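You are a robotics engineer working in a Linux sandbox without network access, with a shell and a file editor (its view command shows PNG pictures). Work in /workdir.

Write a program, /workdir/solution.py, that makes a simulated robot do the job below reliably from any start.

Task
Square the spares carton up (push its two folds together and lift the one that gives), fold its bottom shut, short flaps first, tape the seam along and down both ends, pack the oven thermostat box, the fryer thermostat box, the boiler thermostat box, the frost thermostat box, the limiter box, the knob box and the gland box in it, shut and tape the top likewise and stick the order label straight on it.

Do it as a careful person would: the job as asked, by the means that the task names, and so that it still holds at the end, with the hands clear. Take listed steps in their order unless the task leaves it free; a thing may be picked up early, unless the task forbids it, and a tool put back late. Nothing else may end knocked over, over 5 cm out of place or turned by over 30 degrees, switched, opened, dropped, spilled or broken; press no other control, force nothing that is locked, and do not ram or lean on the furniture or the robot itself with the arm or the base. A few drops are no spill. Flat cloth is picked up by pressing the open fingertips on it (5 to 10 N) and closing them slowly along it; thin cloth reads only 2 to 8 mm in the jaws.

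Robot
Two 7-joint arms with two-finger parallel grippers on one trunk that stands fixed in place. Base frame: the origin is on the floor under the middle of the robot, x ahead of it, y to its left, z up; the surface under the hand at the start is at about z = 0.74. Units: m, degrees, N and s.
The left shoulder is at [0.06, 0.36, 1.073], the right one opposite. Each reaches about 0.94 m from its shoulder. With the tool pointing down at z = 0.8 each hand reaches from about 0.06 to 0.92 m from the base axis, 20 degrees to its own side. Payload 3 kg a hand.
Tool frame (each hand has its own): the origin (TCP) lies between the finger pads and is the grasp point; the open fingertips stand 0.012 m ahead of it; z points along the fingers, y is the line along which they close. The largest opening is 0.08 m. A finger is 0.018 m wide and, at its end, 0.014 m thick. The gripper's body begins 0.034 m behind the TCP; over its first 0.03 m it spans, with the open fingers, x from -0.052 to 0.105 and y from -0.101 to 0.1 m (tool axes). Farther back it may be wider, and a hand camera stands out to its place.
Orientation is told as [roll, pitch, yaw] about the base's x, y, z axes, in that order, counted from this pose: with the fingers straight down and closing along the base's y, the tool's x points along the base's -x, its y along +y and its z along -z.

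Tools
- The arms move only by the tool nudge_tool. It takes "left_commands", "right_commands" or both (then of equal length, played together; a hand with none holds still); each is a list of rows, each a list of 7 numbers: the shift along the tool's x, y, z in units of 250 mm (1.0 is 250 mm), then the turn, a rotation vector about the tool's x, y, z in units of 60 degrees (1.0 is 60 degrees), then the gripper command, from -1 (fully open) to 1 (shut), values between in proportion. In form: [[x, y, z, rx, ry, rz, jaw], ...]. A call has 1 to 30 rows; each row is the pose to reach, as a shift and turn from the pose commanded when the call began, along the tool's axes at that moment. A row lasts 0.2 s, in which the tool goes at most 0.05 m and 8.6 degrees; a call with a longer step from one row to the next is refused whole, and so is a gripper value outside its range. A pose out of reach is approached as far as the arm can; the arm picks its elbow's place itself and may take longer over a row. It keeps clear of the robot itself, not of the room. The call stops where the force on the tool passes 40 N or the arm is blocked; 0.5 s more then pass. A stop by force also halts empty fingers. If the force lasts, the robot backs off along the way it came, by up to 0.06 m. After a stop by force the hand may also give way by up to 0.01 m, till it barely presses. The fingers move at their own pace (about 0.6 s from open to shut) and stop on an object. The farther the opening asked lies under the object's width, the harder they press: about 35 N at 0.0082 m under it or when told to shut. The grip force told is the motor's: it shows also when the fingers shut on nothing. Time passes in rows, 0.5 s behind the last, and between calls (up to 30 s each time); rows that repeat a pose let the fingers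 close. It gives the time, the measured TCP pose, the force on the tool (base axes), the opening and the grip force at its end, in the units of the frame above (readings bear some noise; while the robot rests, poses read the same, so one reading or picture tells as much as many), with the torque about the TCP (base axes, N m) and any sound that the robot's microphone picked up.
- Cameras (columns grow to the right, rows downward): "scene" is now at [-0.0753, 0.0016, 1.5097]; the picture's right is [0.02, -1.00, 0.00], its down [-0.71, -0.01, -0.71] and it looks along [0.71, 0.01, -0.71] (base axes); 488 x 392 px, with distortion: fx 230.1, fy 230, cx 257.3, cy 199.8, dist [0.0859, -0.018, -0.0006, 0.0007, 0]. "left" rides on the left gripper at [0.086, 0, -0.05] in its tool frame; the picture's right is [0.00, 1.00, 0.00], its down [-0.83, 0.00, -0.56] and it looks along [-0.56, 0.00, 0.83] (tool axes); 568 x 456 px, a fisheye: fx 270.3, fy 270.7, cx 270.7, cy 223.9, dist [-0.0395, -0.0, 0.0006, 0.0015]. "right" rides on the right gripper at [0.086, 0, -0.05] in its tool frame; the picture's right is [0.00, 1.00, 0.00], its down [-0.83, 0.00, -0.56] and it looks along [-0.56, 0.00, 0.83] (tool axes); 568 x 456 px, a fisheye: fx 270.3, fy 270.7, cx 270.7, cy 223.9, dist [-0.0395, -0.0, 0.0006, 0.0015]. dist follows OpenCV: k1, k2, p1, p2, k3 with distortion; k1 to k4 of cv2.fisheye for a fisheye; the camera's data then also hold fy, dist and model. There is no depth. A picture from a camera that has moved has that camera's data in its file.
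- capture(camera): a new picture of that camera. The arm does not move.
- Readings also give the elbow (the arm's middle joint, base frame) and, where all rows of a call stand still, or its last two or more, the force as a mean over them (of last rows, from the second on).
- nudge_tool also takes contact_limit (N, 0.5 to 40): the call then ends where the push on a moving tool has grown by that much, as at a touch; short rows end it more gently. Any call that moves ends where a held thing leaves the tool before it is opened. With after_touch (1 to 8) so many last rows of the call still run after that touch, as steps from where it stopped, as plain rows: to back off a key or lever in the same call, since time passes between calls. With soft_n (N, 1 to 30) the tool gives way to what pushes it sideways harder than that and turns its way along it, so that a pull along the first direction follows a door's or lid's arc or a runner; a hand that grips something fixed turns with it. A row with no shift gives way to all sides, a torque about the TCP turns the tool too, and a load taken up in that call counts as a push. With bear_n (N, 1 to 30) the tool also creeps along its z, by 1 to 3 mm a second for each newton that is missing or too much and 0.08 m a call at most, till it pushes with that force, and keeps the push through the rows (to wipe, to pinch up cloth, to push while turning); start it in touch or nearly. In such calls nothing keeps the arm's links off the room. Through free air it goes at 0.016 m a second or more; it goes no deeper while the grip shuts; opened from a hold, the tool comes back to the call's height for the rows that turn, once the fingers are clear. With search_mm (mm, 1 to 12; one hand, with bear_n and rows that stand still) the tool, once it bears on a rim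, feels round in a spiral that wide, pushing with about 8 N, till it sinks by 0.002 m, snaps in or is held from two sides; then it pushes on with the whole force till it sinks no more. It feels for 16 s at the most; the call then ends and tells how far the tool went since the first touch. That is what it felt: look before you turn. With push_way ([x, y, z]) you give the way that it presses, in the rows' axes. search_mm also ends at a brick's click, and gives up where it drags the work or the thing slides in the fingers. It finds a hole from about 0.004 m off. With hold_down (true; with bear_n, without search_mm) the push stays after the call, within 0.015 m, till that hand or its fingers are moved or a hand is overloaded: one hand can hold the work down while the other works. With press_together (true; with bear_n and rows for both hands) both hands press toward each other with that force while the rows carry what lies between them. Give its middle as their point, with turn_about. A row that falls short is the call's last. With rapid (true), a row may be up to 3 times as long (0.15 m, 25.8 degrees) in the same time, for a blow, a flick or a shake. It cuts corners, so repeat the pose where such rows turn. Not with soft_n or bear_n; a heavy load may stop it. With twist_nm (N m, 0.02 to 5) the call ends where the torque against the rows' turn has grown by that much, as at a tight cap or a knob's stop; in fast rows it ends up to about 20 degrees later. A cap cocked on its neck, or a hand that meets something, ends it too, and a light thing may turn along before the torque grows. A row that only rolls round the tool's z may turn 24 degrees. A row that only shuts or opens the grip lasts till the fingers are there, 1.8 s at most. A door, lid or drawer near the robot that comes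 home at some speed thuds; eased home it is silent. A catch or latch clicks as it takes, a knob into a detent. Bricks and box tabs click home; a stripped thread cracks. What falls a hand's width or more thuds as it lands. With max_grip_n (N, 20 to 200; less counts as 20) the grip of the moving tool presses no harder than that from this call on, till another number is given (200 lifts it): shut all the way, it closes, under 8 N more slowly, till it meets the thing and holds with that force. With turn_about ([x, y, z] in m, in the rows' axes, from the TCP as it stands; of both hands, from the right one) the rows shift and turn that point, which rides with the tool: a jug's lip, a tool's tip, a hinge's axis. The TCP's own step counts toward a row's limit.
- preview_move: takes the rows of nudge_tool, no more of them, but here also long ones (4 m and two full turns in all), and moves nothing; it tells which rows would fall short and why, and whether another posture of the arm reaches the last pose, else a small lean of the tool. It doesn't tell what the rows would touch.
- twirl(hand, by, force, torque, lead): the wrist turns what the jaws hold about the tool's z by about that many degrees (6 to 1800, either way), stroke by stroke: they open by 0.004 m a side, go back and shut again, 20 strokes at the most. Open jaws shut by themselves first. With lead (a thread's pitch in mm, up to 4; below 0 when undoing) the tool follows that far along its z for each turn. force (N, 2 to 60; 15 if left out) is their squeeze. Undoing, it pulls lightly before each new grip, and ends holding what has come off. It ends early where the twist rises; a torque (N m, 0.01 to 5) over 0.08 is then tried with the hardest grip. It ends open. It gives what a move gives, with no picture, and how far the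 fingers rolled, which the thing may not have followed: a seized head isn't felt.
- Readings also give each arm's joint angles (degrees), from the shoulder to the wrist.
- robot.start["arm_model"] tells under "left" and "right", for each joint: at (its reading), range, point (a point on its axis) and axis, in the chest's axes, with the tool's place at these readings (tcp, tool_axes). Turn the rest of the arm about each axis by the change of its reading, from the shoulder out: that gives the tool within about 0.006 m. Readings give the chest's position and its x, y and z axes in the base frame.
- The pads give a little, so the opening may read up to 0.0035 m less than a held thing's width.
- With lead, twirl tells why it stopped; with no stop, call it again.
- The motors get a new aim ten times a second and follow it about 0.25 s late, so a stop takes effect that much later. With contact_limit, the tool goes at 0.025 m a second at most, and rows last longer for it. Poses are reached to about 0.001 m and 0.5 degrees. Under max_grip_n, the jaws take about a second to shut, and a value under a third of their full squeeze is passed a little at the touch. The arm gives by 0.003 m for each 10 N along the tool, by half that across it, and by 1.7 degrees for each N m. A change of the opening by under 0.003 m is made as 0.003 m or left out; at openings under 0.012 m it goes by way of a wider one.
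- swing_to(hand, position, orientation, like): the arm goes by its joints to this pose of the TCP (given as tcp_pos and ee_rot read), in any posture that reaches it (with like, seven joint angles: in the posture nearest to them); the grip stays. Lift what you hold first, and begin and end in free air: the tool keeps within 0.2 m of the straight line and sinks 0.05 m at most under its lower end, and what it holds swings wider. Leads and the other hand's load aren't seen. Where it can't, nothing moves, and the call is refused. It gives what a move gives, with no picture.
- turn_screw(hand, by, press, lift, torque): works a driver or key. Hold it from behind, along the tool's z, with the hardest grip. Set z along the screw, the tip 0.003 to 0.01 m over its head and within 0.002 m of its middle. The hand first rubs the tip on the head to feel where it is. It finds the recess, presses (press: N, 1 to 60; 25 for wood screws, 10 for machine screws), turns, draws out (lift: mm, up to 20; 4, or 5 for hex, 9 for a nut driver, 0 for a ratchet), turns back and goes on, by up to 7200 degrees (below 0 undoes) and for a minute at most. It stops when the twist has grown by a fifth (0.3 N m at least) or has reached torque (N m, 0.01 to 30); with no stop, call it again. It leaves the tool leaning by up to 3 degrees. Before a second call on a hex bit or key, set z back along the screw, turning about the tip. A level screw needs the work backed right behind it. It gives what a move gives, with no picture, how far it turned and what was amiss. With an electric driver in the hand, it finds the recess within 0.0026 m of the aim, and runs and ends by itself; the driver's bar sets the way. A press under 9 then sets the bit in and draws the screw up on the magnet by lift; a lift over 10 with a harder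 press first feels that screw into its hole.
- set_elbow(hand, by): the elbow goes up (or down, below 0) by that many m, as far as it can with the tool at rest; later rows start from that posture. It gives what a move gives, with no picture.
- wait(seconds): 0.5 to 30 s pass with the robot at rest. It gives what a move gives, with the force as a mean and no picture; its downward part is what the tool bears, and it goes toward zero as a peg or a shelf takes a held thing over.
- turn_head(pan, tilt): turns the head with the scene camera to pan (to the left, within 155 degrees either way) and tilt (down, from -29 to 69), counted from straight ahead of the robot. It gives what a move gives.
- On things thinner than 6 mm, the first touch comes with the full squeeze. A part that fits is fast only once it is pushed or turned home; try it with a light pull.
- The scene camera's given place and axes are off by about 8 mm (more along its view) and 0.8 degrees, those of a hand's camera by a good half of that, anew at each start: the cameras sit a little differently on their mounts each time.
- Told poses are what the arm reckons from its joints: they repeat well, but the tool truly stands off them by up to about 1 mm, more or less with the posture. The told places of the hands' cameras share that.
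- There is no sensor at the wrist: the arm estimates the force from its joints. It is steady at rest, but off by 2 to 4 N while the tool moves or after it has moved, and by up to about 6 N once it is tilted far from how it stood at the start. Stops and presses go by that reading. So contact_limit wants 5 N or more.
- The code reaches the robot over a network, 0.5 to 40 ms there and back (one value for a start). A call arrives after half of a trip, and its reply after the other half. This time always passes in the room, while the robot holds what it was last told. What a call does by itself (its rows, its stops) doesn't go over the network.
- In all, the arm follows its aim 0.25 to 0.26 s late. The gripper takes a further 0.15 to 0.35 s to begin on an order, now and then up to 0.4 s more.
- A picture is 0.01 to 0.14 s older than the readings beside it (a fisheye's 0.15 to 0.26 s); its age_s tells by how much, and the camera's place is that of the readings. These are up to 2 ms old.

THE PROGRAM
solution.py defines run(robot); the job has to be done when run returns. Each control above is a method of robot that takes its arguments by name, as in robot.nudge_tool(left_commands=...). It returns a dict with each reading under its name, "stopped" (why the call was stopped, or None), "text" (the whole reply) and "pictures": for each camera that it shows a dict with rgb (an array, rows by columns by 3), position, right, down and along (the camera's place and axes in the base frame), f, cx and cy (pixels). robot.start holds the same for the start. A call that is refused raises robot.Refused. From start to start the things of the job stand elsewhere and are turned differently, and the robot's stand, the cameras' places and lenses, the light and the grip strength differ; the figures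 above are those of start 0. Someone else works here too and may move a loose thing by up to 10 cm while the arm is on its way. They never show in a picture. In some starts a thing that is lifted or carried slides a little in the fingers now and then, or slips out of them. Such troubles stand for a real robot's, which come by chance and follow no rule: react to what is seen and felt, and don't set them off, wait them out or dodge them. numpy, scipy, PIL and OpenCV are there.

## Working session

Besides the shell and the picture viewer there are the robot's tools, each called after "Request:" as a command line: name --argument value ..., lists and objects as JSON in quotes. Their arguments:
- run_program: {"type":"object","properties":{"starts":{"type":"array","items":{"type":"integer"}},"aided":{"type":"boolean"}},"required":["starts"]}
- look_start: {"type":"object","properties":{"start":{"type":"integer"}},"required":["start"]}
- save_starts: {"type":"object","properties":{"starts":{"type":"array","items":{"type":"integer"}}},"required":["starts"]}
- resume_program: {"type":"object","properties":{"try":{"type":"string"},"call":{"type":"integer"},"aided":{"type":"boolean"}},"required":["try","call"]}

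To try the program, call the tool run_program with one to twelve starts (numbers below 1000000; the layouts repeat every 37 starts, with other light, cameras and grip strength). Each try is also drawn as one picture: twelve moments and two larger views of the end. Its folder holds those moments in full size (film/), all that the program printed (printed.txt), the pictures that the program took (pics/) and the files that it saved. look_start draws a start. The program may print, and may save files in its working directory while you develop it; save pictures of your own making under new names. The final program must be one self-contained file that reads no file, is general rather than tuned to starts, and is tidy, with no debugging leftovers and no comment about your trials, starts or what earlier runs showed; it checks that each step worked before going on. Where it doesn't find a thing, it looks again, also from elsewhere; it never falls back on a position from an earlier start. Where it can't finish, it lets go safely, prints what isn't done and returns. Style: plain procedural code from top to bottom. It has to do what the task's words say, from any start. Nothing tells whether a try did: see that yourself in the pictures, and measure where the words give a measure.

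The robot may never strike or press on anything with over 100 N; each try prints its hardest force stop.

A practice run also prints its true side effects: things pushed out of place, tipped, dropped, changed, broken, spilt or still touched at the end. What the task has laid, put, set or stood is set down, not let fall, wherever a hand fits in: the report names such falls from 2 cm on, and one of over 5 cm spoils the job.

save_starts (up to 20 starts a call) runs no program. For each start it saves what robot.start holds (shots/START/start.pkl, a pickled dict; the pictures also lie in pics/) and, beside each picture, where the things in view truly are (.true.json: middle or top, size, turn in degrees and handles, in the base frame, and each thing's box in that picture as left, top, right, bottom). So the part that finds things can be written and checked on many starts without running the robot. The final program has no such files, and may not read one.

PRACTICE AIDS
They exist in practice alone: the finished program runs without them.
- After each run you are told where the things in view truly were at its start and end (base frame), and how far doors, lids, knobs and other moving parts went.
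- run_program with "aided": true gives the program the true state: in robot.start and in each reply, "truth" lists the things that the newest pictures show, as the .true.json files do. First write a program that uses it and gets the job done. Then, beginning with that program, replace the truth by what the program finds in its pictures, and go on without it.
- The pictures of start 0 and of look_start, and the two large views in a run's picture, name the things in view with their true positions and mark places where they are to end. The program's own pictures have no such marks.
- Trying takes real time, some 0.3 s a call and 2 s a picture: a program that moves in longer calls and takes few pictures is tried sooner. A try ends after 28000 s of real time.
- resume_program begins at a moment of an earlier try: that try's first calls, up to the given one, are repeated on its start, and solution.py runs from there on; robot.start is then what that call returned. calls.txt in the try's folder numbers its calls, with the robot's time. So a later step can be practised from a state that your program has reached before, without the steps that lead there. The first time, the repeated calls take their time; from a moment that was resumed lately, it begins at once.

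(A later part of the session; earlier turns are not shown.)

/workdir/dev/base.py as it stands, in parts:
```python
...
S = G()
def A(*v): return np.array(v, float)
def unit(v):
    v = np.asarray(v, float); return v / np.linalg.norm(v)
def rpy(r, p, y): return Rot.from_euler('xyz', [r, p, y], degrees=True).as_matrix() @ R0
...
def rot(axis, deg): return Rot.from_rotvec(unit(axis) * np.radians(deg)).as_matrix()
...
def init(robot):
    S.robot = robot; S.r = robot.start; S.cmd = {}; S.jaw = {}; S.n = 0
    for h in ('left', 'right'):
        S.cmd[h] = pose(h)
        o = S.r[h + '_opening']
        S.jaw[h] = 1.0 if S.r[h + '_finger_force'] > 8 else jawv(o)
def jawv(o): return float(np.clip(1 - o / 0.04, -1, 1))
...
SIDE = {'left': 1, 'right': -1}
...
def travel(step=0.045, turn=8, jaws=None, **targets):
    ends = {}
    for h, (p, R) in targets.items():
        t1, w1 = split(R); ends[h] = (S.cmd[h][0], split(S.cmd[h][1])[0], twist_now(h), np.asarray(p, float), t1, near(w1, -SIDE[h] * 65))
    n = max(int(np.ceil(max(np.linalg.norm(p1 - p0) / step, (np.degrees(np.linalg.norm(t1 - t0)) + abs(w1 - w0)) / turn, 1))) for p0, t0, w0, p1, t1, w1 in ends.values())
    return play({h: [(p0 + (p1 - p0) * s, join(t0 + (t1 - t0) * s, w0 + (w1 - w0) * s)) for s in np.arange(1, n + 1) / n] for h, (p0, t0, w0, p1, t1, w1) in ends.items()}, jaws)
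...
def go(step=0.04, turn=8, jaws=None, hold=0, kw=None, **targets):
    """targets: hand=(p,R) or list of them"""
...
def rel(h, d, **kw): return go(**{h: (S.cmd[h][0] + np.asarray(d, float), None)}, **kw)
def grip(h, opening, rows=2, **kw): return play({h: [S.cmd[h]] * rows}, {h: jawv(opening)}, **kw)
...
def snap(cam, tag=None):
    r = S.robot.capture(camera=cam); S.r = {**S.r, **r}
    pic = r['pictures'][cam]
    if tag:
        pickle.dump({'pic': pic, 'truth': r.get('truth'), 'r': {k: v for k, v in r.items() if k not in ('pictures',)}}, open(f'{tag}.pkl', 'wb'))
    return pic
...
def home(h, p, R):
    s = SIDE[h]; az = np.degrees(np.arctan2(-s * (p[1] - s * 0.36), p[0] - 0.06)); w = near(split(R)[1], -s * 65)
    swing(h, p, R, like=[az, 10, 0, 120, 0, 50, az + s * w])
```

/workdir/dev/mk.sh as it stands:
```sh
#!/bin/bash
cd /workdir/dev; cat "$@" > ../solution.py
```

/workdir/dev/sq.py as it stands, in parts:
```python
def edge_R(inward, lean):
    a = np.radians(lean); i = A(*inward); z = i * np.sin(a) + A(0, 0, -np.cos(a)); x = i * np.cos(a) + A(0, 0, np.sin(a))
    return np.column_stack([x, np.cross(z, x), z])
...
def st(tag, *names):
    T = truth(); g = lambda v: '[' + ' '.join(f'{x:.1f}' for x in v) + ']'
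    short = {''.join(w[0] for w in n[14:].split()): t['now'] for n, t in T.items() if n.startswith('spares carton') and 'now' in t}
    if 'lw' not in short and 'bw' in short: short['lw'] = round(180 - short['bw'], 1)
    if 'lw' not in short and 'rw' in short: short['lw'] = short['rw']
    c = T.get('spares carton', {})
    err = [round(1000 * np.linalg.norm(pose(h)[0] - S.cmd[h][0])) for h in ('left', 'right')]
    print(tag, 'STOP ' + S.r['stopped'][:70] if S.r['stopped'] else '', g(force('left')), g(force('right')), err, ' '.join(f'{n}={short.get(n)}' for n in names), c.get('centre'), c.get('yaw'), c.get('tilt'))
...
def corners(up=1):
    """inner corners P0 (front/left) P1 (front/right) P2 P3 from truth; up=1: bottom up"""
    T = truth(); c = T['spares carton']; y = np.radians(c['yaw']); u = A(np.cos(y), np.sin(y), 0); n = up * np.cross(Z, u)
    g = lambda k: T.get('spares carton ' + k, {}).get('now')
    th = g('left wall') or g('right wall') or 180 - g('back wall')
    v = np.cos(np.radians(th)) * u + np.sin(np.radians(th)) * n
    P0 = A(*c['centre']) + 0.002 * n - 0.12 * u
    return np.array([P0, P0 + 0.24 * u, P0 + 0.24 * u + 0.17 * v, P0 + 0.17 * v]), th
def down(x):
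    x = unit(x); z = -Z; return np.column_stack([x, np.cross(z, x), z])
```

View /workdir/view/a.png

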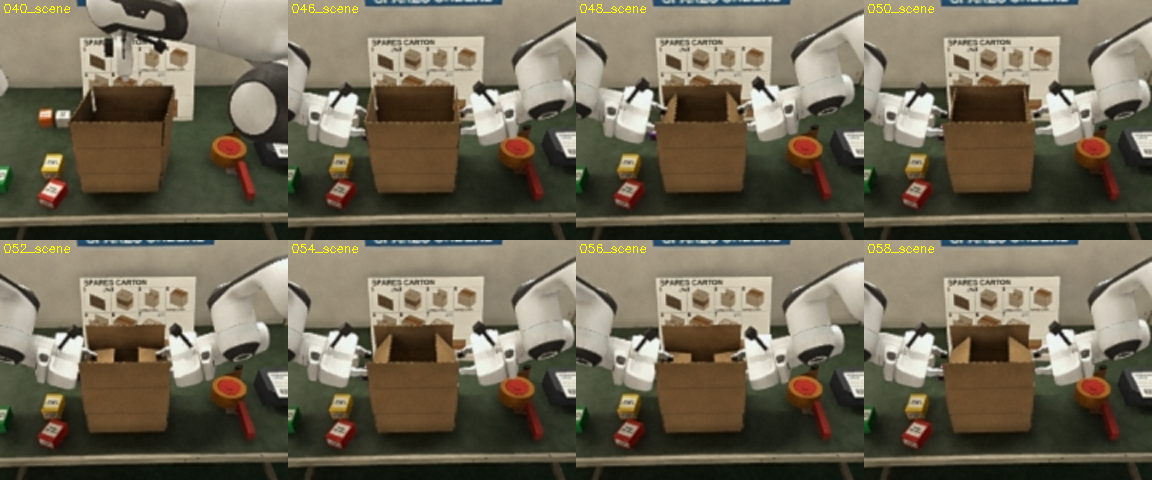

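```bash
cd /workdir/dev
tail -1 ../runs/025_start5/calls.txt; cat > s2.py <<'EOF'
def run(robot):
    init(robot)
    go(left=(S.cmd['left'][0] + A(0, 0.06, 0.15), None), right=(S.cmd['right'][0] + A(0, -0.04, 0.15), None))
    D = rpy(0, 0, 0); x = 0.663; yo = -0.106
    travel(right=(A(x, yo + 0.025, 1.03), D), jaws={'right': jawv(0.05)}); snap('scene'); st('over', 'lw', 'lbf', 'rbf')
    for z in (0.96, 0.935, 0.915, 0.897):
        go(right=(A(x, yo + 0.025, z), D), step=0.008, hold=1); snap('scene'); st(f'z{z}', 'lw', 'lbf', 'rbf', 'fbf', 'bbf')
        if S.r['stopped']: return
    for o in (0.04, 0.03, 0.02, 0.012):
        go(right=(A(x, yo + 0.003 + o / 2, 0.897), D), hold=2, jaws={'right': jawv(o)}); snap('scene'); st(f'o{o}', 'lw', 'rbf'); print(S.r['right_opening'], S.r['right_finger_force'])
    snap('right')
    go(right=(A(x, yo + 0.025, 0.897), D), hold=2, jaws={'right': jawv(0.05)})
    go(right=(A(x, yo + 0.025, 1.03), D), step=0.012); snap('scene'); st('up', 'lw', 'lbf', 'rbf')
EOF
./mk.sh base.py sq.py s2.py
```

```text
50 103.2 s wait
```

Request:
resume_program --try "025_start5" --call 49 --aided true

```text
start 5: the program ran to its end; ended at 111 s after 23 calls; force stops 0; side effects: none; picture: runs/026_start5/film.png
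truly, at the start (base frame, m): spares carton middle [0.635, 0.07, 0.742], turned -90.0 degrees; oven thermostat box middle [0.53, 0.245, 0.76], turned -113.0 degrees; spares carton inside top [0.59, 0.07, 0.828], turned -90.0 degrees; fryer thermostat box middle [0.645, 0.265, 0.76], turned -93.0 degrees; boiler thermostat box middle [0.841, 0.105, 0.76], turned 126.0 degrees; frost thermostat box middle [0.593, 0.42, 0.76], turned 90.0 degrees; limiter box middle [0.909, 0.337, 0.758], turned 97.0 degrees; knob box middle [0.897, 0.27, 0.761], turned -177.0 degrees; gland box middle [0.822, 0.192, 0.755], turned 82.0 degrees; order label middle [0.675, -0.485, 0.815], turned -90.0 degrees; spares carton back bottom flap middle [0.541, -0.1, 0.752], turned to 0.0 degrees (shut 90.0, open 0.0); spares carton back wall middle [0.635, -0.1, 0.752], turned to 178.0 degrees (shut 90.0, open 0.0); spares carton front bottom flap middle [0.541, 0.07, 0.742], turned to 0.0 degrees (shut 90.0, open 0.0); spares carton back top flap middle [0.729, -0.1, 0.752], turned to 0.0 degrees (shut 90.0, open 0.0); red tape gun middle [0.654, -0.325, 0.769], turned 0.0 degrees; spares carton left bottom flap middle [0.545, 0.105, 0.749], turned to 0.0 degrees (shut 90.0, open 0.0)
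truly, at the end (base frame, m): spares carton middle [0.544, 0.02, 0.876], turned -88.0 degrees; oven thermostat box middle [0.53, 0.245, 0.76], turned -113.0 degrees; spares carton inside top [0.631, 0.023, 0.921], turned -88.0 degrees; fryer thermostat box middle [0.645, 0.265, 0.76], turned -93.0 degrees; frost thermostat box middle [0.593, 0.42, 0.76], turned 90.0 degrees; limiter box middle [0.909, 0.337, 0.758], turned 97.0 degrees; knob box middle [0.897, 0.27, 0.761], turned -177.0 degrees; gland box middle [0.822, 0.192, 0.755], turned 82.0 degrees; order label middle [0.675, -0.485, 0.815], turned -90.0 degrees; spares carton right bottom flap middle [0.635, -0.063, 0.906], turned to 113.7 degrees (shut 90.0, open 0.0); spares carton back bottom flap middle [0.718, 0.018, 0.97], turned to -0.5 degrees (shut 90.0, open 0.0); spares carton right wall middle [0.635, -0.103, 0.876], turned to 87.5 degrees (shut 90.0, open 0.0); spares carton front bottom flap middle [0.544, 0.02, 0.97], turned to 0.0 degrees (shut 90.0, open 0.0); spares carton left bottom flap middle [0.627, 0.108, 0.951], turned to 49.2 degrees (shut 90.0, open 0.0); spares carton back wall middle [0.718, 0.018, 0.876], turned to 92.5 degrees (shut 90.0, open 0.0); spares carton left wall middle [0.628, 0.141, 0.876], turned to 87.5 degrees (shut 90.0, open 0.0)
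truly, parts that move: spares carton back bottom flap turns from 90 (shut) to 0 (open) degrees: 0 at the start, -0.6 to 0 on the way, -0.5 at the end; spares carton back wall turns from 90 (shut) to 0 (open) degrees: 178 at the start, 90.2 to 178 on the way, 92.5 at the end; spares carton front bottom flap turns from 90 (shut) to 0 (open) degrees: 0 at the start, 0 to 0 on the way, 0 at the end; spares carton back top flap turns from 90 (shut) to 0 (open) degrees: 0 at the start, 0 to 1 on the way, 0.9 at the end; spares carton left bottom flap turns from 90 (shut) to 0 (open) degrees: 0 at the start, 0 to 95.6 on the way, 49.2 at the end; spares carton right wall turns from 90 (shut) to 0 (open) degrees: 89.4 at the start, 75.5 to 89.8 on the way, 87.5 at the end; spares carton right bottom flap turns from 90 (shut) to 0 (open) degrees: 0.1 at the start, 0.1 to 166.8 on the way, 113.7 at the end; spares carton right top flap turns from 90 (shut) to 0 (open) degrees: -0 at the start, -0 to -0 on the way, -0 at the end
over  [-3.1 -0.1 -0.6] [1.0 0.6 -0.5] [0, 0] lw=89.5 lbf=49.4 rbf=50.7 [0.549, 0.022, 0.876] -90.0 90
z0.96  [-3.1 -0.1 -1.0] [0.3 0.0 0.5] [0, 1] lw=89.5 lbf=49.4 rbf=69.8 fbf=0.0 bbf=-0.5 [0.549, 0.022, 0.876] -90.0 90
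z0.935  [-3.0 -0.1 -0.9] [-0.4 0.1 3.1] [0, 2] lw=87.7 lbf=49.3 rbf=91.9 fbf=0.0 bbf=-0.5 [0.548, 0.021, 0.876] -89.0 90
z0.915  [-2.7 -2.0 -1.3] [0.8 -0.2 2.1] [0, 1] lw=87.8 lbf=49.3 rbf=115.7 fbf=0.0 bbf=-0.5 [0.548, 0.021, 0.876] -89.0 90
z0.897  [-2.7 -1.9 -1.4] [0.2 0.3 3.0] [0, 0] lw=87.8 lbf=49.3 rbf=131.1 fbf=0.0 bbf=-0.5 [0.548, 0.021, 0.876] -89.0 90
o0.04  [-2.6 -2.0 -1.4] [0.8 0.7 1.5] [0, 1] lw=88.3 rbf=137.4 [0.546, 0.021, 0.876] -89.0 90
0.04 2.4
o0.03  [-2.7 -2.0 -1.3] [1.0 -0.3 1.5] [0, 0] lw=87.8 rbf=145.2 [0.545, 0.02, 0.876] -88.0 90
0.0307 3.0
o0.02  [-2.7 -2.0 -1.4] [-0.1 -1.6 0.5] [0, 1] lw=87.1 rbf=156.0 [0.543, 0.02, 0.876] -87.0 90
0.0211 3.9
o0.012  [-2.6 -2.0 -1.4] [0.8 -1.1 0.2] [0, 1] lw=87.1 rbf=166.8 [0.543, 0.02, 0.876] -87.0 90
0.0126 4.0
up  [-2.5 -1.4 -1.6] [1.2 0.4 -0.6] [0, 0] lw=87.5 lbf=49.2 rbf=113.7 [0.544, 0.02, 0.876] -88.0 90
```

```bash
cd /workdir/dev
tail -1 ../runs/026_start5/calls.txt; cat > s2.py <<'EOF'
ALL = ('lw', 'lbf', 'rbf', 'fbf', 'bbf')
def run(robot):
    init(robot); D = rpy(0, 0, 0)
    travel(right=(A(0.6, -0.25, 1.08), D), left=(A(0.655, 0.125, 1.03), D), jaws={'left': jawv(0.04)})
    go(left=(A(0.655, 0.125, 0.897), D), step=0.01, hold=1); snap('scene'); st('crease', *ALL)
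    go(left=(A(0.655, 0.125, 1.05), D), step=0.02); go(left=(A(0.55, 0.3, 1.08), D)); snap('scene'); st('up', *ALL)
    P, th = corners(); c = P.mean(0); u = unit(P[1] - P[0]); n = np.cross(Z, u)
    g = (P[2] + P[3]) / 2 + 0.002 * n; g[2] = 0.995; R = down(u)
    travel(right=(g + 0.07 * Z, R), jaws={'right': jawv(0.05)}); go(right=(g, R), step=0.02); grip('right', -0.01, 2, max_grip_n=20)
    T = rot(Z, -90 - np.degrees(np.arctan2(n[1], n[0]))); g2 = A(0.60, 0, c[2]) + T @ (g - c)
    go(right=[(g + 0.004 * Z, R), (g2 + 0.004 * Z, T @ R), (g2, T @ R)], step=0.01, turn=3)
    grip('right', 0.05, 2); rel('right', (0, 0, 0.07)); snap('scene'); st('free', *ALL)
    P, th = corners(); HL = (P[0] + P[1]) / 2; HR = (P[2] + P[3]) / 2; HL[2] = HR[2] = 0.9265; print(HL, HR)
    def at(a, r=0.036, lean=72):
        out = {}
        for h, H in (('left', HL), ('right', HR)):
            inn = A(0, -SIDE[h], 0); s, c = np.sin(np.radians(a)), np.cos(np.radians(a)); R = edge_R(inn, lean)
            e = H + r * (s * inn + c * Z) + 0.004 * (-c * inn + s * Z)
            out[h] = (e - R @ A(0.009 if a < 90 - lean else -0.009, 0, 0.012), R)
        return out
    o = at(0); out = lambda d, z: {h: (o[h][0] + A(0, SIDE[h] * d, z), o[h][1]) for h in o}
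    travel(**out(0.06, 0.12), jaws={'left': jawv(0.06), 'right': jawv(0.06)}); go(**out(0.03, 0)); go(**out(0.0, 0), step=0.008); snap('scene'); st('touch', *ALL)
    for seq in ((15, 30, 45), (60, 75), (90, 102)):
        seq = [at(a) for a in seq]
        go(left=[s['left'] for s in seq], right=[s['right'] for s in seq], step=0.004, hold=2); snap('scene'); st(f'fold', *ALL)
    seq = [at(a) for a in range(90, -1, -15)]
    go(left=[s['left'] for s in seq], right=[s['right'] for s in seq], step=0.008); go(**out(0.06, 0.1)); snap('scene'); st(f'back', *ALL)
    P, th = corners(); c = P.mean(0); c[2] = 0.9305; print(c)
    travel(left=(c + A(-0.06, 0, 0.12), D), right=(A(0.612, -0.342, 0.95), D), jaws={'left': -1, 'right': jawv(0.06)})
    for z, op in ((0.055, 0.08), (0.035, 0.065), (0.02, 0.055), (0.008, 0.05)):
        go(left=(c + A(-0.06, 0, z), D), jaws={'left': jawv(op)}, step=0.008, hold=1); st(f'z{z}', *ALL)
    go(right=(A(0.612, -0.342, 0.769), D), step=0.02, hold=1)
    grip('right', -0.01, 4, max_grip_n=200)
    go(right=(A(0.612, -0.342, 1.0), D), step=0.02); snap('scene'); st('gun', *ALL)
EOF
./mk.sh base.py sq.py s2.py
```

```text
72 110.6 s capture
```

Request:
resume_program --try "026_start5" --call 72 --aided true

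```text
start 5: the program ran to its end; ended at 176 s after 36 calls; force stops 7, the hardest at 50 N; side effects: sp gun is still touched; sp carton back bottom is still touched; sp carton front bottom is still touched; picture: runs/027_start5/film.png
truly, at the start (base frame, m): spares carton middle [0.635, 0.07, 0.742], turned -90.0 degrees; oven thermostat box middle [0.53, 0.245, 0.76], turned -113.0 degrees; spares carton inside top [0.59, 0.07, 0.828], turned -90.0 degrees; fryer thermostat box middle [0.645, 0.265, 0.76], turned -93.0 degrees; boiler thermostat box middle [0.841, 0.105, 0.76], turned 126.0 degrees; frost thermostat box middle [0.593, 0.42, 0.76], turned 90.0 degrees; limiter box middle [0.909, 0.337, 0.758], turned 97.0 degrees; knob box middle [0.897, 0.27, 0.761], turned -177.0 degrees; gland box middle [0.822, 0.192, 0.755], turned 82.0 degrees; order label middle [0.675, -0.485, 0.815], turned -90.0 degrees; spares carton back bottom flap middle [0.541, -0.1, 0.752], turned to 0.0 degrees (shut 90.0, open 0.0); spares carton back wall middle [0.635, -0.1, 0.752], turned to 178.0 degrees (shut 90.0, open 0.0); spares carton front bottom flap middle [0.541, 0.07, 0.742], turned to 0.0 degrees (shut 90.0, open 0.0); spares carton back top flap middle [0.729, -0.1, 0.752], turned to 0.0 degrees (shut 90.0, open 0.0); red tape gun middle [0.654, -0.325, 0.769], turned 0.0 degrees; spares carton left bottom flap middle [0.545, 0.105, 0.749], turned to 0.0 degrees (shut 90.0, open 0.0)
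truly, at the end (base frame, m): spares carton middle [0.6, 0.086, 0.876], turned -180.0 degrees; oven thermostat box middle [0.53, 0.245, 0.76], turned -113.0 degrees; fryer thermostat box middle [0.645, 0.265, 0.76], turned -93.0 degrees; boiler thermostat box middle [0.841, 0.105, 0.76], turned 126.0 degrees; frost thermostat box middle [0.593, 0.42, 0.76], turned 90.0 degrees; limiter box middle [0.909, 0.337, 0.758], turned 97.0 degrees; knob box middle [0.897, 0.27, 0.761], turned -177.0 degrees; gland box middle [0.822, 0.192, 0.755], turned 82.0 degrees; order label middle [0.675, -0.485, 0.815], turned -90.0 degrees; spares carton right bottom flap middle [0.52, -0.003, 0.921], turned to 92.6 degrees (shut 90.0, open 0.0); red tape gun middle [0.655, -0.325, 0.999], turned 0.0 degrees; spares carton back bottom flap middle [0.597, -0.088, 0.97], turned to -0.2 degrees (shut 90.0, open 0.0); spares carton front bottom flap middle [0.6, 0.085, 0.97], turned to 1.4 degrees (shut 90.0, open 0.0); spares carton right wall middle [0.476, -0.002, 0.876], turned to 88.3 degrees (shut 90.0, open 0.0); spares carton back wall middle [0.597, -0.088, 0.876], turned to 91.7 degrees (shut 90.0, open 0.0); spares carton left bottom flap middle [0.687, 0.001, 0.95], turned to 50.9 degrees (shut 90.0, open 0.0)
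truly, parts that move: spares carton back bottom flap turns from 90 (shut) to 0 (open) degrees: 0 at the start, -1 to 4.3 on the way, -0.2 at the end; spares carton back wall turns from 90 (shut) to 0 (open) degrees: 178 at the start, 90.5 to 178 on the way, 91.7 at the end; spares carton front bottom flap turns from 90 (shut) to 0 (open) degrees: 0 at the start, 0 to 3.1 on the way, 1.4 at the end; spares carton back top flap turns from 90 (shut) to 0 (open) degrees: 0 at the start, 0 to 0 on the way, 0 at the end; spares carton left bottom flap turns from 90 (shut) to 0 (open) degrees: 0 at the start, 0 to 92.8 on the way, 50.9 at the end; spares carton right bottom flap turns from 90 (shut) to 0 (open) degrees: 50.7 at the start, 50.7 to 166.8 on the way, 92.6 at the end; spares carton right wall turns from 90 (shut) to 0 (open) degrees: 89.5 at the start, 87.1 to 89.5 on the way, 88.3 at the end; spares carton left wall turns from 90 (shut) to 0 (open) degrees: 89.5 at the start, 87.5 to 89.5 on the way, 89.4 at the end
crease  [-3.5 -1.9 6.1] [0.7 0.9 -1.5] [0, 1] lw=88.2 lbf=92.8 rbf=92.8 fbf=0.0 bbf=-0.5 [0.548, 0.023, 0.876] -89.0 90
up  [-0.9 -1.3 0.8] [0.2 0.1 -0.5] [2, 1] lw=87.7 lbf=50.9 rbf=92.7 fbf=0.0 bbf=-0.5 [0.547, 0.017, 0.876] -89.0 90
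free  [-2.1 -0.8 -0.2] [0.6 0.4 -0.3] [2, 1] lw=87.7 lbf=50.8 rbf=92.7 fbf=0.0 bbf=-0.2 [0.605, 0.086, 0.876] -180.0 90
[0.605  0.084  0.9265] [ 0.5981776  -0.08586305  0.9265    ]
touch  [-1.3 0.6 -1.1] [-3.2 0.1 -2.9] [1, 1] lw=87.7 lbf=50.8 rbf=92.7 fbf=0.0 bbf=-0.2 [0.605, 0.086, 0.876] -180.0 90
fold  [-3.4 1.2 -0.5] [-3.7 -2.9 -2.3] [0, 0] lw=89.3 lbf=50.9 rbf=92.6 fbf=2.8 bbf=4.3 [0.6, 0.086, 0.876] 180.0 90
fold  [-1.5 4.1 -0.5] [-4.6 -3.1 -2.5] [0, 0] lw=89.4 lbf=50.9 rbf=92.6 fbf=3.0 bbf=4.2 [0.599, 0.086, 0.876] 180.0 90
fold  [-1.6 2.1 -1.0] [-4.3 -4.7 -1.9] [0, 0] lw=89.5 lbf=50.9 rbf=92.6 fbf=3.0 bbf=4.1 [0.599, 0.086, 0.876] 180.0 90
back  [-3.4 -3.0 -0.7] [-4.5 0.5 -3.1] [1, 1] lw=89.4 lbf=50.9 rbf=92.6 fbf=1.3 bbf=1.2 [0.598, 0.087, 0.876] 180.0 90
[5.97109898e-01 4.66060393e-06 9.30500000e-01]
z0.055  [-1.8 -1.6 1.3] [0.9 -0.1 -0.6] [1, 2] lw=89.4 lbf=50.9 rbf=92.6 fbf=1.3 bbf=1.2 [0.598, 0.087, 0.876] 180.0 90
z0.035  [-5.4 -1.3 25.2] [0.5 0.1 -0.4] [13, 2] lw=89.4 lbf=50.9 rbf=92.6 fbf=1.7 bbf=0.5 [0.598, 0.086, 0.876] 180.0 90
z0.02 STOP stopped in row 3 (left hand): the force on the tool passed its limit a [-2.3 -1.9 2.9] [0.2 0.0 -0.6] [0, 2] lw=89.4 lbf=50.9 rbf=92.6 fbf=1.5 bbf=-0.0 [0.598, 0.086, 0.876] -180.0 90
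z0.008 STOP stopped in row 5 (left hand): the force on the tool passed its limit a [-2.6 -1.5 4.8] [0.2 0.3 -0.3] [0, 2] lw=89.3 lbf=50.9 rbf=92.6 fbf=1.4 bbf=-0.2 [0.598, 0.085, 0.876] -180.0 90
gun  [-2.7 -1.0 1.3] [1.9 0.0 -4.6] [0, 1] lw=88.3 lbf=50.9 rbf=92.6 fbf=1.4 bbf=-0.2 [0.6, 0.086, 0.876] -180.0 90
```

```bash
cd /workdir; python3 dev/lp.py 1.6 4 s-8: s:170,100,350,250
```

```text
/workdir/runs/027_start5/ 8 (480, 1152, 3)
```

View /workdir/view/a.png

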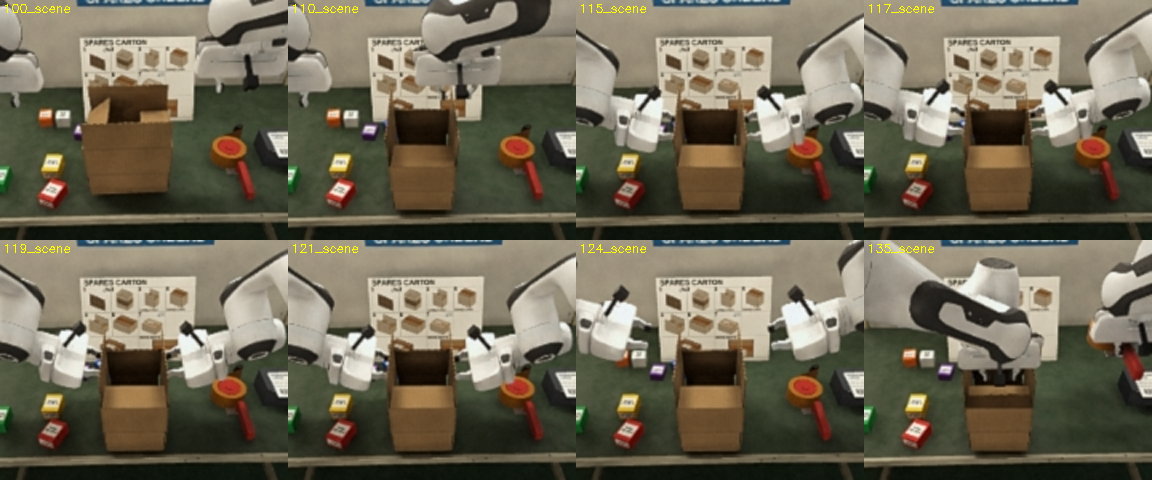

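```bash
cd /workdir; ls dev runs | head -80
```

```text
dev:
base.py
cam.py
e1.py
e2.py
e3.py
e4.py
e5.py
e6.py
e7.py
e8.py
e9.py
g1.py
g2.py
g3.py
g4.py
gunlib.py
k1.py
k2.py
kin.py
lp.py
mk.sh
mont.py
off.py
pr.sh
s1.py
s2.py
s3.py
sq.py

runs:
003_start5
004_start5
005_start5
006_start5
007_start5
008_start5
009_start5
010_start5
011_start5
012_start5
013_start5
014_start5
015_start5
016_start5
017_start5
018_start5
019_start5
020_start5
021_start5
022_start5
023_start5
024_start5
025_start5
026_start5
027_start5
```

```bash
cd /workdir/dev; cat base.py; cat sq.py; cat gunlib.py
```

```text
import numpy as np, cv2, time, pickle, os
from scipy.spatial.transform import Rotation as Rot

R0 = np.diag([-1.0, 1.0, -1.0])
class G: pass
S = G()
def A(*v): return np.array(v, float)
def unit(v):
    v = np.asarray(v, float); return v / np.linalg.norm(v)
def rpy(r, p, y): return Rot.from_euler('xyz', [r, p, y], degrees=True).as_matrix() @ R0
def to_rpy(R): return Rot.from_matrix(R @ R0.T).as_euler('xyz', degrees=True)
def rot(axis, deg): return Rot.from_rotvec(unit(axis) * np.radians(deg)).as_matrix()
def frame(z, y):
    z = unit(z); y = np.asarray(y, float); y = unit(y - z * (y @ z)); return np.column_stack([np.cross(y, z), y, z])
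def look(pos_cam, target, right):
    al = unit(np.asarray(target) - pos_cam); r = np.asarray(right, float); r = unit(r - al * (r @ al)); d = np.cross(al, r)
    C = np.column_stack([r, d, al]); Ct = np.array([[0, 1, 0], [-0.827, 0, -0.562], [-0.562, 0, 0.827]]).T
    R = Rot.from_matrix(C @ Ct.T).as_matrix()
    return np.asarray(pos_cam) - R @ A(0.086, 0, -0.05), R
def init(robot):
    S.robot = robot; S.r = robot.start; S.cmd = {}; S.jaw = {}; S.n = 0
    for h in ('left', 'right'):
        S.cmd[h] = pose(h)
        o = S.r[h + '_opening']
        S.jaw[h] = 1.0 if S.r[h + '_finger_force'] > 8 else jawv(o)
def jawv(o): return float(np.clip(1 - o / 0.04, -1, 1))
def pose(h): return np.array(S.r[h + '_tcp_pos'], float), rpy(*S.r[h + '_ee_rot'])
def force(h): return np.array(S.r[h + '_ft_force'], float)
def show(tag=''):
    r = S.r
    print(f"[{tag}] t={r['clock']} stop={r['stopped']}")
    for h in ('left', 'right'):
        print('   ', h, r[h + '_tcp_pos'], r[h + '_ee_rot'], 'F', r[h + '_ft_force'], 'T', r[h + '_ft_torque'], 'o', r[h + '_opening'], r[h + '_finger_force'], 'q', r[h + '_joint angles'])
    extra = [l for l in r['text'].split('\n') if not l.startswith(('left_', 'right_', 'clock', 'chest', 'head', 'pictures'))]
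    if extra: print('    >>', ' | '.join(extra))
def interp(a, b, n):
    rv = Rot.from_matrix(a[1].T @ b[1]).as_rotvec()
    return [(a[0] + (b[0] - a[0]) * k / n, a[1] @ Rot.from_rotvec(rv * k / n).as_matrix()) for k in range(1, n + 1)]
def split(R):
    """tilt (rotation vector) and twist (degrees) of a hand orientation"""
    ax = np.cross(A(0, 0, -1), R[:, 2]); n = np.linalg.norm(ax)
    tilt = ax / n * np.arctan2(n, -R[2, 2]) if n > 1e-9 else np.zeros(3)
    M = Rot.from_rotvec(-tilt).as_matrix() @ R @ R0
    return tilt, np.degrees(np.arctan2(M[1, 0], M[0, 0]))
def join(tilt, twist): return Rot.from_rotvec(tilt).as_matrix() @ rpy(0, 0, twist)
def near(a, ref): return ref + (a - ref + 180) % 360 - 180
SIDE = {'left': 1, 'right': -1}
def twist_now(h):
    q = S.r[h + '_joint angles']; return near(split(S.cmd[h][1])[1], SIDE[h] * (q[6] - 10))
def travel(step=0.045, turn=8, jaws=None, **targets):
    ends = {}
    for h, (p, R) in targets.items():
        t1, w1 = split(R); ends[h] = (S.cmd[h][0], split(S.cmd[h][1])[0], twist_now(h), np.asarray(p, float), t1, near(w1, -SIDE[h] * 65))
    n = max(int(np.ceil(max(np.linalg.norm(p1 - p0) / step, (np.degrees(np.linalg.norm(t1 - t0)) + abs(w1 - w0)) / turn, 1))) for p0, t0, w0, p1, t1, w1 in ends.values())
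    return play({h: [(p0 + (p1 - p0) * s, join(t0 + (t1 - t0) * s, w0 + (w1 - w0) * s)) for s in np.arange(1, n + 1) / n] for h, (p0, t0, w0, p1, t1, w1) in ends.items()}, jaws)
def steps(a, b, step, turn):
    ang = np.degrees(np.linalg.norm(Rot.from_matrix(a[1].T @ b[1]).as_rotvec()))
    return max(1, int(np.ceil(max(np.linalg.norm(b[0] - a[0]) / step, ang / turn) - 1e-6)))
def play(paths, jaws=None, **kw):
    """paths: {hand: [(p,R),...]} equal lengths."""
    jaws = jaws or {}
    n = len(next(iter(paths.values())))
    size = 20 if any(np.linalg.norm(Rot.from_matrix(S.cmd[h][1].T @ R).as_rotvec()) > 2.6 for h in paths for p, R in paths[h]) else 30
    for i in range(0, n, size):
        args = {}
        for h, path in paths.items():
            p0, Rc = S.cmd[h]; rows = []
            for k, (p, R) in enumerate(path[i:i + size]):
                j = jaws.get(h, S.jaw[h]); j = j[i + k] if isinstance(j, list) else j
                rows.append([*map(float, Rc.T @ (p - p0) / 0.25), *map(float, np.degrees(Rot.from_matrix(Rc.T @ R).as_rotvec()) / 60), float(j)])
            args[h + '_commands'] = rows; S.jaw[h] = rows[-1][6]
        S.r = S.robot.nudge_tool(**args, **kw)
        for l in S.r['text'].split('\n'):
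            if 'out of reach' in l or 'short by' in l: print('!!', l[:200])
        for h, path in paths.items():
            end = path[i:i + size][-1]
            off = np.linalg.norm(pose(h)[0] - end[0])
            S.cmd[h] = pose(h) if (S.r['stopped'] or off > 0.015 or 'bear_n' in kw or 'soft_n' in kw) else end
        if S.r['stopped']: return False
    return True
def go(step=0.04, turn=8, jaws=None, hold=0, kw=None, **targets):
    """targets: hand=(p,R) or list of them"""
    T = {h: (t if isinstance(t, list) else [t]) for h, t in targets.items()}
    cur = {h: S.cmd[h] for h in T}; paths = {h: [] for h in T}
    for k in range(len(next(iter(T.values())))):
        nxt = {h: (np.asarray(T[h][k][0], float), cur[h][1] if T[h][k][1] is None else T[h][k][1]) for h in T}
        n = max(steps(cur[h], nxt[h], step, turn) for h in T)
        for h in T: paths[h] += interp(cur[h], nxt[h], n)
        cur = nxt
    for h in T: paths[h] += [cur[h]] * hold
    return play(paths, jaws, **(kw or {}))
def rel(h, d, **kw): return go(**{h: (S.cmd[h][0] + np.asarray(d, float), None)}, **kw)
def grip(h, opening, rows=2, **kw): return play({h: [S.cmd[h]] * rows}, {h: jawv(opening)}, **kw)
def swing(h, p, R, like=None):
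    a = dict(hand=h, position=[float(v) for v in p], orientation=[float(v) for v in to_rpy(R)])
    if like is not None: a['like'] = [float(v) for v in like]
    S.r = S.robot.swing_to(**a); S.cmd[h] = (np.asarray(p, float), R)
    if S.r['stopped']: S.cmd[h] = pose(h)
def snap(cam, tag=None):
    r = S.robot.capture(camera=cam); S.r = {**S.r, **r}
    pic = r['pictures'][cam]
    if tag:
        pickle.dump({'pic': pic, 'truth': r.get('truth'), 'r': {k: v for k, v in r.items() if k not in ('pictures',)}}, open(f'{tag}.pkl', 'wb'))
    return pic
def truth(r=None):
    t = (r or S.r).get('truth') or []
    if isinstance(t, dict): t = t.get('things', t)
    return {x['name']: x for x in t}
def brief(tag=''):
    r = S.r; T = truth(); out = []
    short = lambda n: ''.join(w[0] for w in n[14:].split())
    for n, t in sorted(T.items()):
        if n.startswith('spares carton') and 'now' in t: out.append(f"{short(n)}={t['now']}")
        elif n in ('spares carton', 'red tape gun'): out.append(f"{n.split()[-1]}={t['centre']} y{t['yaw']} t{t['tilt']}")
        elif n == 'spares carton inside': out.append(f"in={t['top']} y{t['yaw']}")
    f = lambda v: '[' + ' '.join(f'{x:.4f}' for x in v) + ']'
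    g = lambda v: '[' + ' '.join(f'{x:.1f}' for x in v) + ']'
    snd = [l for l in r['text'].split('\n') if not l.startswith(('left', 'right', 'clock', 'chest', 'head', 'pictures', 'taken'))]
    print(f"{tag} t={r['clock']} {'STOP ' + str(r['stopped']) if r['stopped'] else ''} L{f(r['left_tcp_pos'])} F{g(r['left_ft_force'])} o{r['left_opening']} R{f(r['right_tcp_pos'])} F{g(r['right_ft_force'])} o{r['right_opening']}", ' | '.join(snd))
    if out: print('      ', ' '.join(out))
def mini(tag, *names):
    T = truth(); g = lambda v: '[' + ' '.join(f'{x:.1f}' for x in v) + ']'
    short = {''.join(w[0] for w in n[14:].split()): t['now'] for n, t in T.items() if n.startswith('spares carton') and 'now' in t}
    if 'lw' not in short and 'bw' in short: short['lw'] = round(180 - short['bw'], 1)
    if 'lw' not in short and 'rw' in short: short['lw'] = short['rw']
    c = T.get('spares carton inside', {})
    print(tag, 'STOP ' + S.r['stopped'][:70] if S.r['stopped'] else '', g(force('left')), g(force('right')), ' '.join(f'{n}={short.get(n)}' for n in names), c.get('top'), c.get('yaw'))
def home(h, p, R):
    s = SIDE[h]; az = np.degrees(np.arctan2(-s * (p[1] - s * 0.36), p[0] - 0.06)); w = near(split(R)[1], -s * 65)
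    swing(h, p, R, like=[az, 10, 0, 120, 0, 50, az + s * w])

def edge_R(inward, lean):
    a = np.radians(lean); i = A(*inward); z = i * np.sin(a) + A(0, 0, -np.cos(a)); x = i * np.cos(a) + A(0, 0, np.sin(a))
    return np.column_stack([x, np.cross(z, x), z])
def edge_pose(e, inward, lean):
    R = edge_R(inward, lean); return e - R @ A(0.009, 0, 0.012), R
def qq(): return f"qL{np.round(S.r['left_joint angles']).astype(int)} qR{np.round(S.r['right_joint angles']).astype(int)}"
def st(tag, *names):
    T = truth(); g = lambda v: '[' + ' '.join(f'{x:.1f}' for x in v) + ']'
    short = {''.join(w[0] for w in n[14:].split()): t['now'] for n, t in T.items() if n.startswith('spares carton') and 'now' in t}
    if 'lw' not in short and 'bw' in short: short['lw'] = round(180 - short['bw'], 1)
    if 'lw' not in short and 'rw' in short: short['lw'] = short['rw']
    c = T.get('spares carton', {})
    err = [round(1000 * np.linalg.norm(pose(h)[0] - S.cmd[h][0])) for h in ('left', 'right')]
    print(tag, 'STOP ' + S.r['stopped'][:70] if S.r['stopped'] else '', g(force('left')), g(force('right')), err, ' '.join(f'{n}={short.get(n)}' for n in names), c.get('centre'), c.get('yaw'), c.get('tilt'))
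Z = A(0, 0, 1)
def corners(up=1):
    """inner corners P0 (front/left) P1 (front/right) P2 P3 from truth; up=1: bottom up"""
    T = truth(); c = T['spares carton']; y = np.radians(c['yaw']); u = A(np.cos(y), np.sin(y), 0); n = up * np.cross(Z, u)
    g = lambda k: T.get('spares carton ' + k, {}).get('now')
    th = g('left wall') or g('right wall') or 180 - g('back wall')
    v = np.cos(np.radians(th)) * u + np.sin(np.radians(th)) * n
    P0 = A(*c['centre']) + 0.002 * n - 0.12 * u
    return np.array([P0, P0 + 0.24 * u, P0 + 0.24 * u + 0.17 * v, P0 + 0.17 * v]), th
def down(x):
    x = unit(x); z = -Z; return np.column_stack([x, np.cross(z, x), z])

def gun(roller, m, beta):
    b=np.radians(beta); m=unit(m); z=A(0,0,1)
    g1=-(np.cos(b)*z+np.sin(b)*m); g2=-np.cos(b)*m+np.sin(b)*z
    Gm=np.column_stack([g1,g2,np.cross(g1,g2)])
    return np.asarray(roller)-Gm@A(0.182,-0.035,0), Gm@R0
def gb(tag):
    r=S.r; snd = [l for l in r['text'].split('\n') if not l.startswith(('left', 'right', 'clock', 'chest', 'head', 'pictures', 'taken'))]
    print(tag, r['clock'], r['stopped'], r['right_tcp_pos'], r['right_ee_rot'], 'F', r['right_ft_force'], 'T', r['right_ft_torque'], r['right_opening'], r['right_finger_force'], 'FL', r['left_ft_force'], snd)
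def tt():
    for n,t in truth().items():
        if 'tape' in n: print('     ',{k:v for k,v in t.items() if k not in ('box',)})
```

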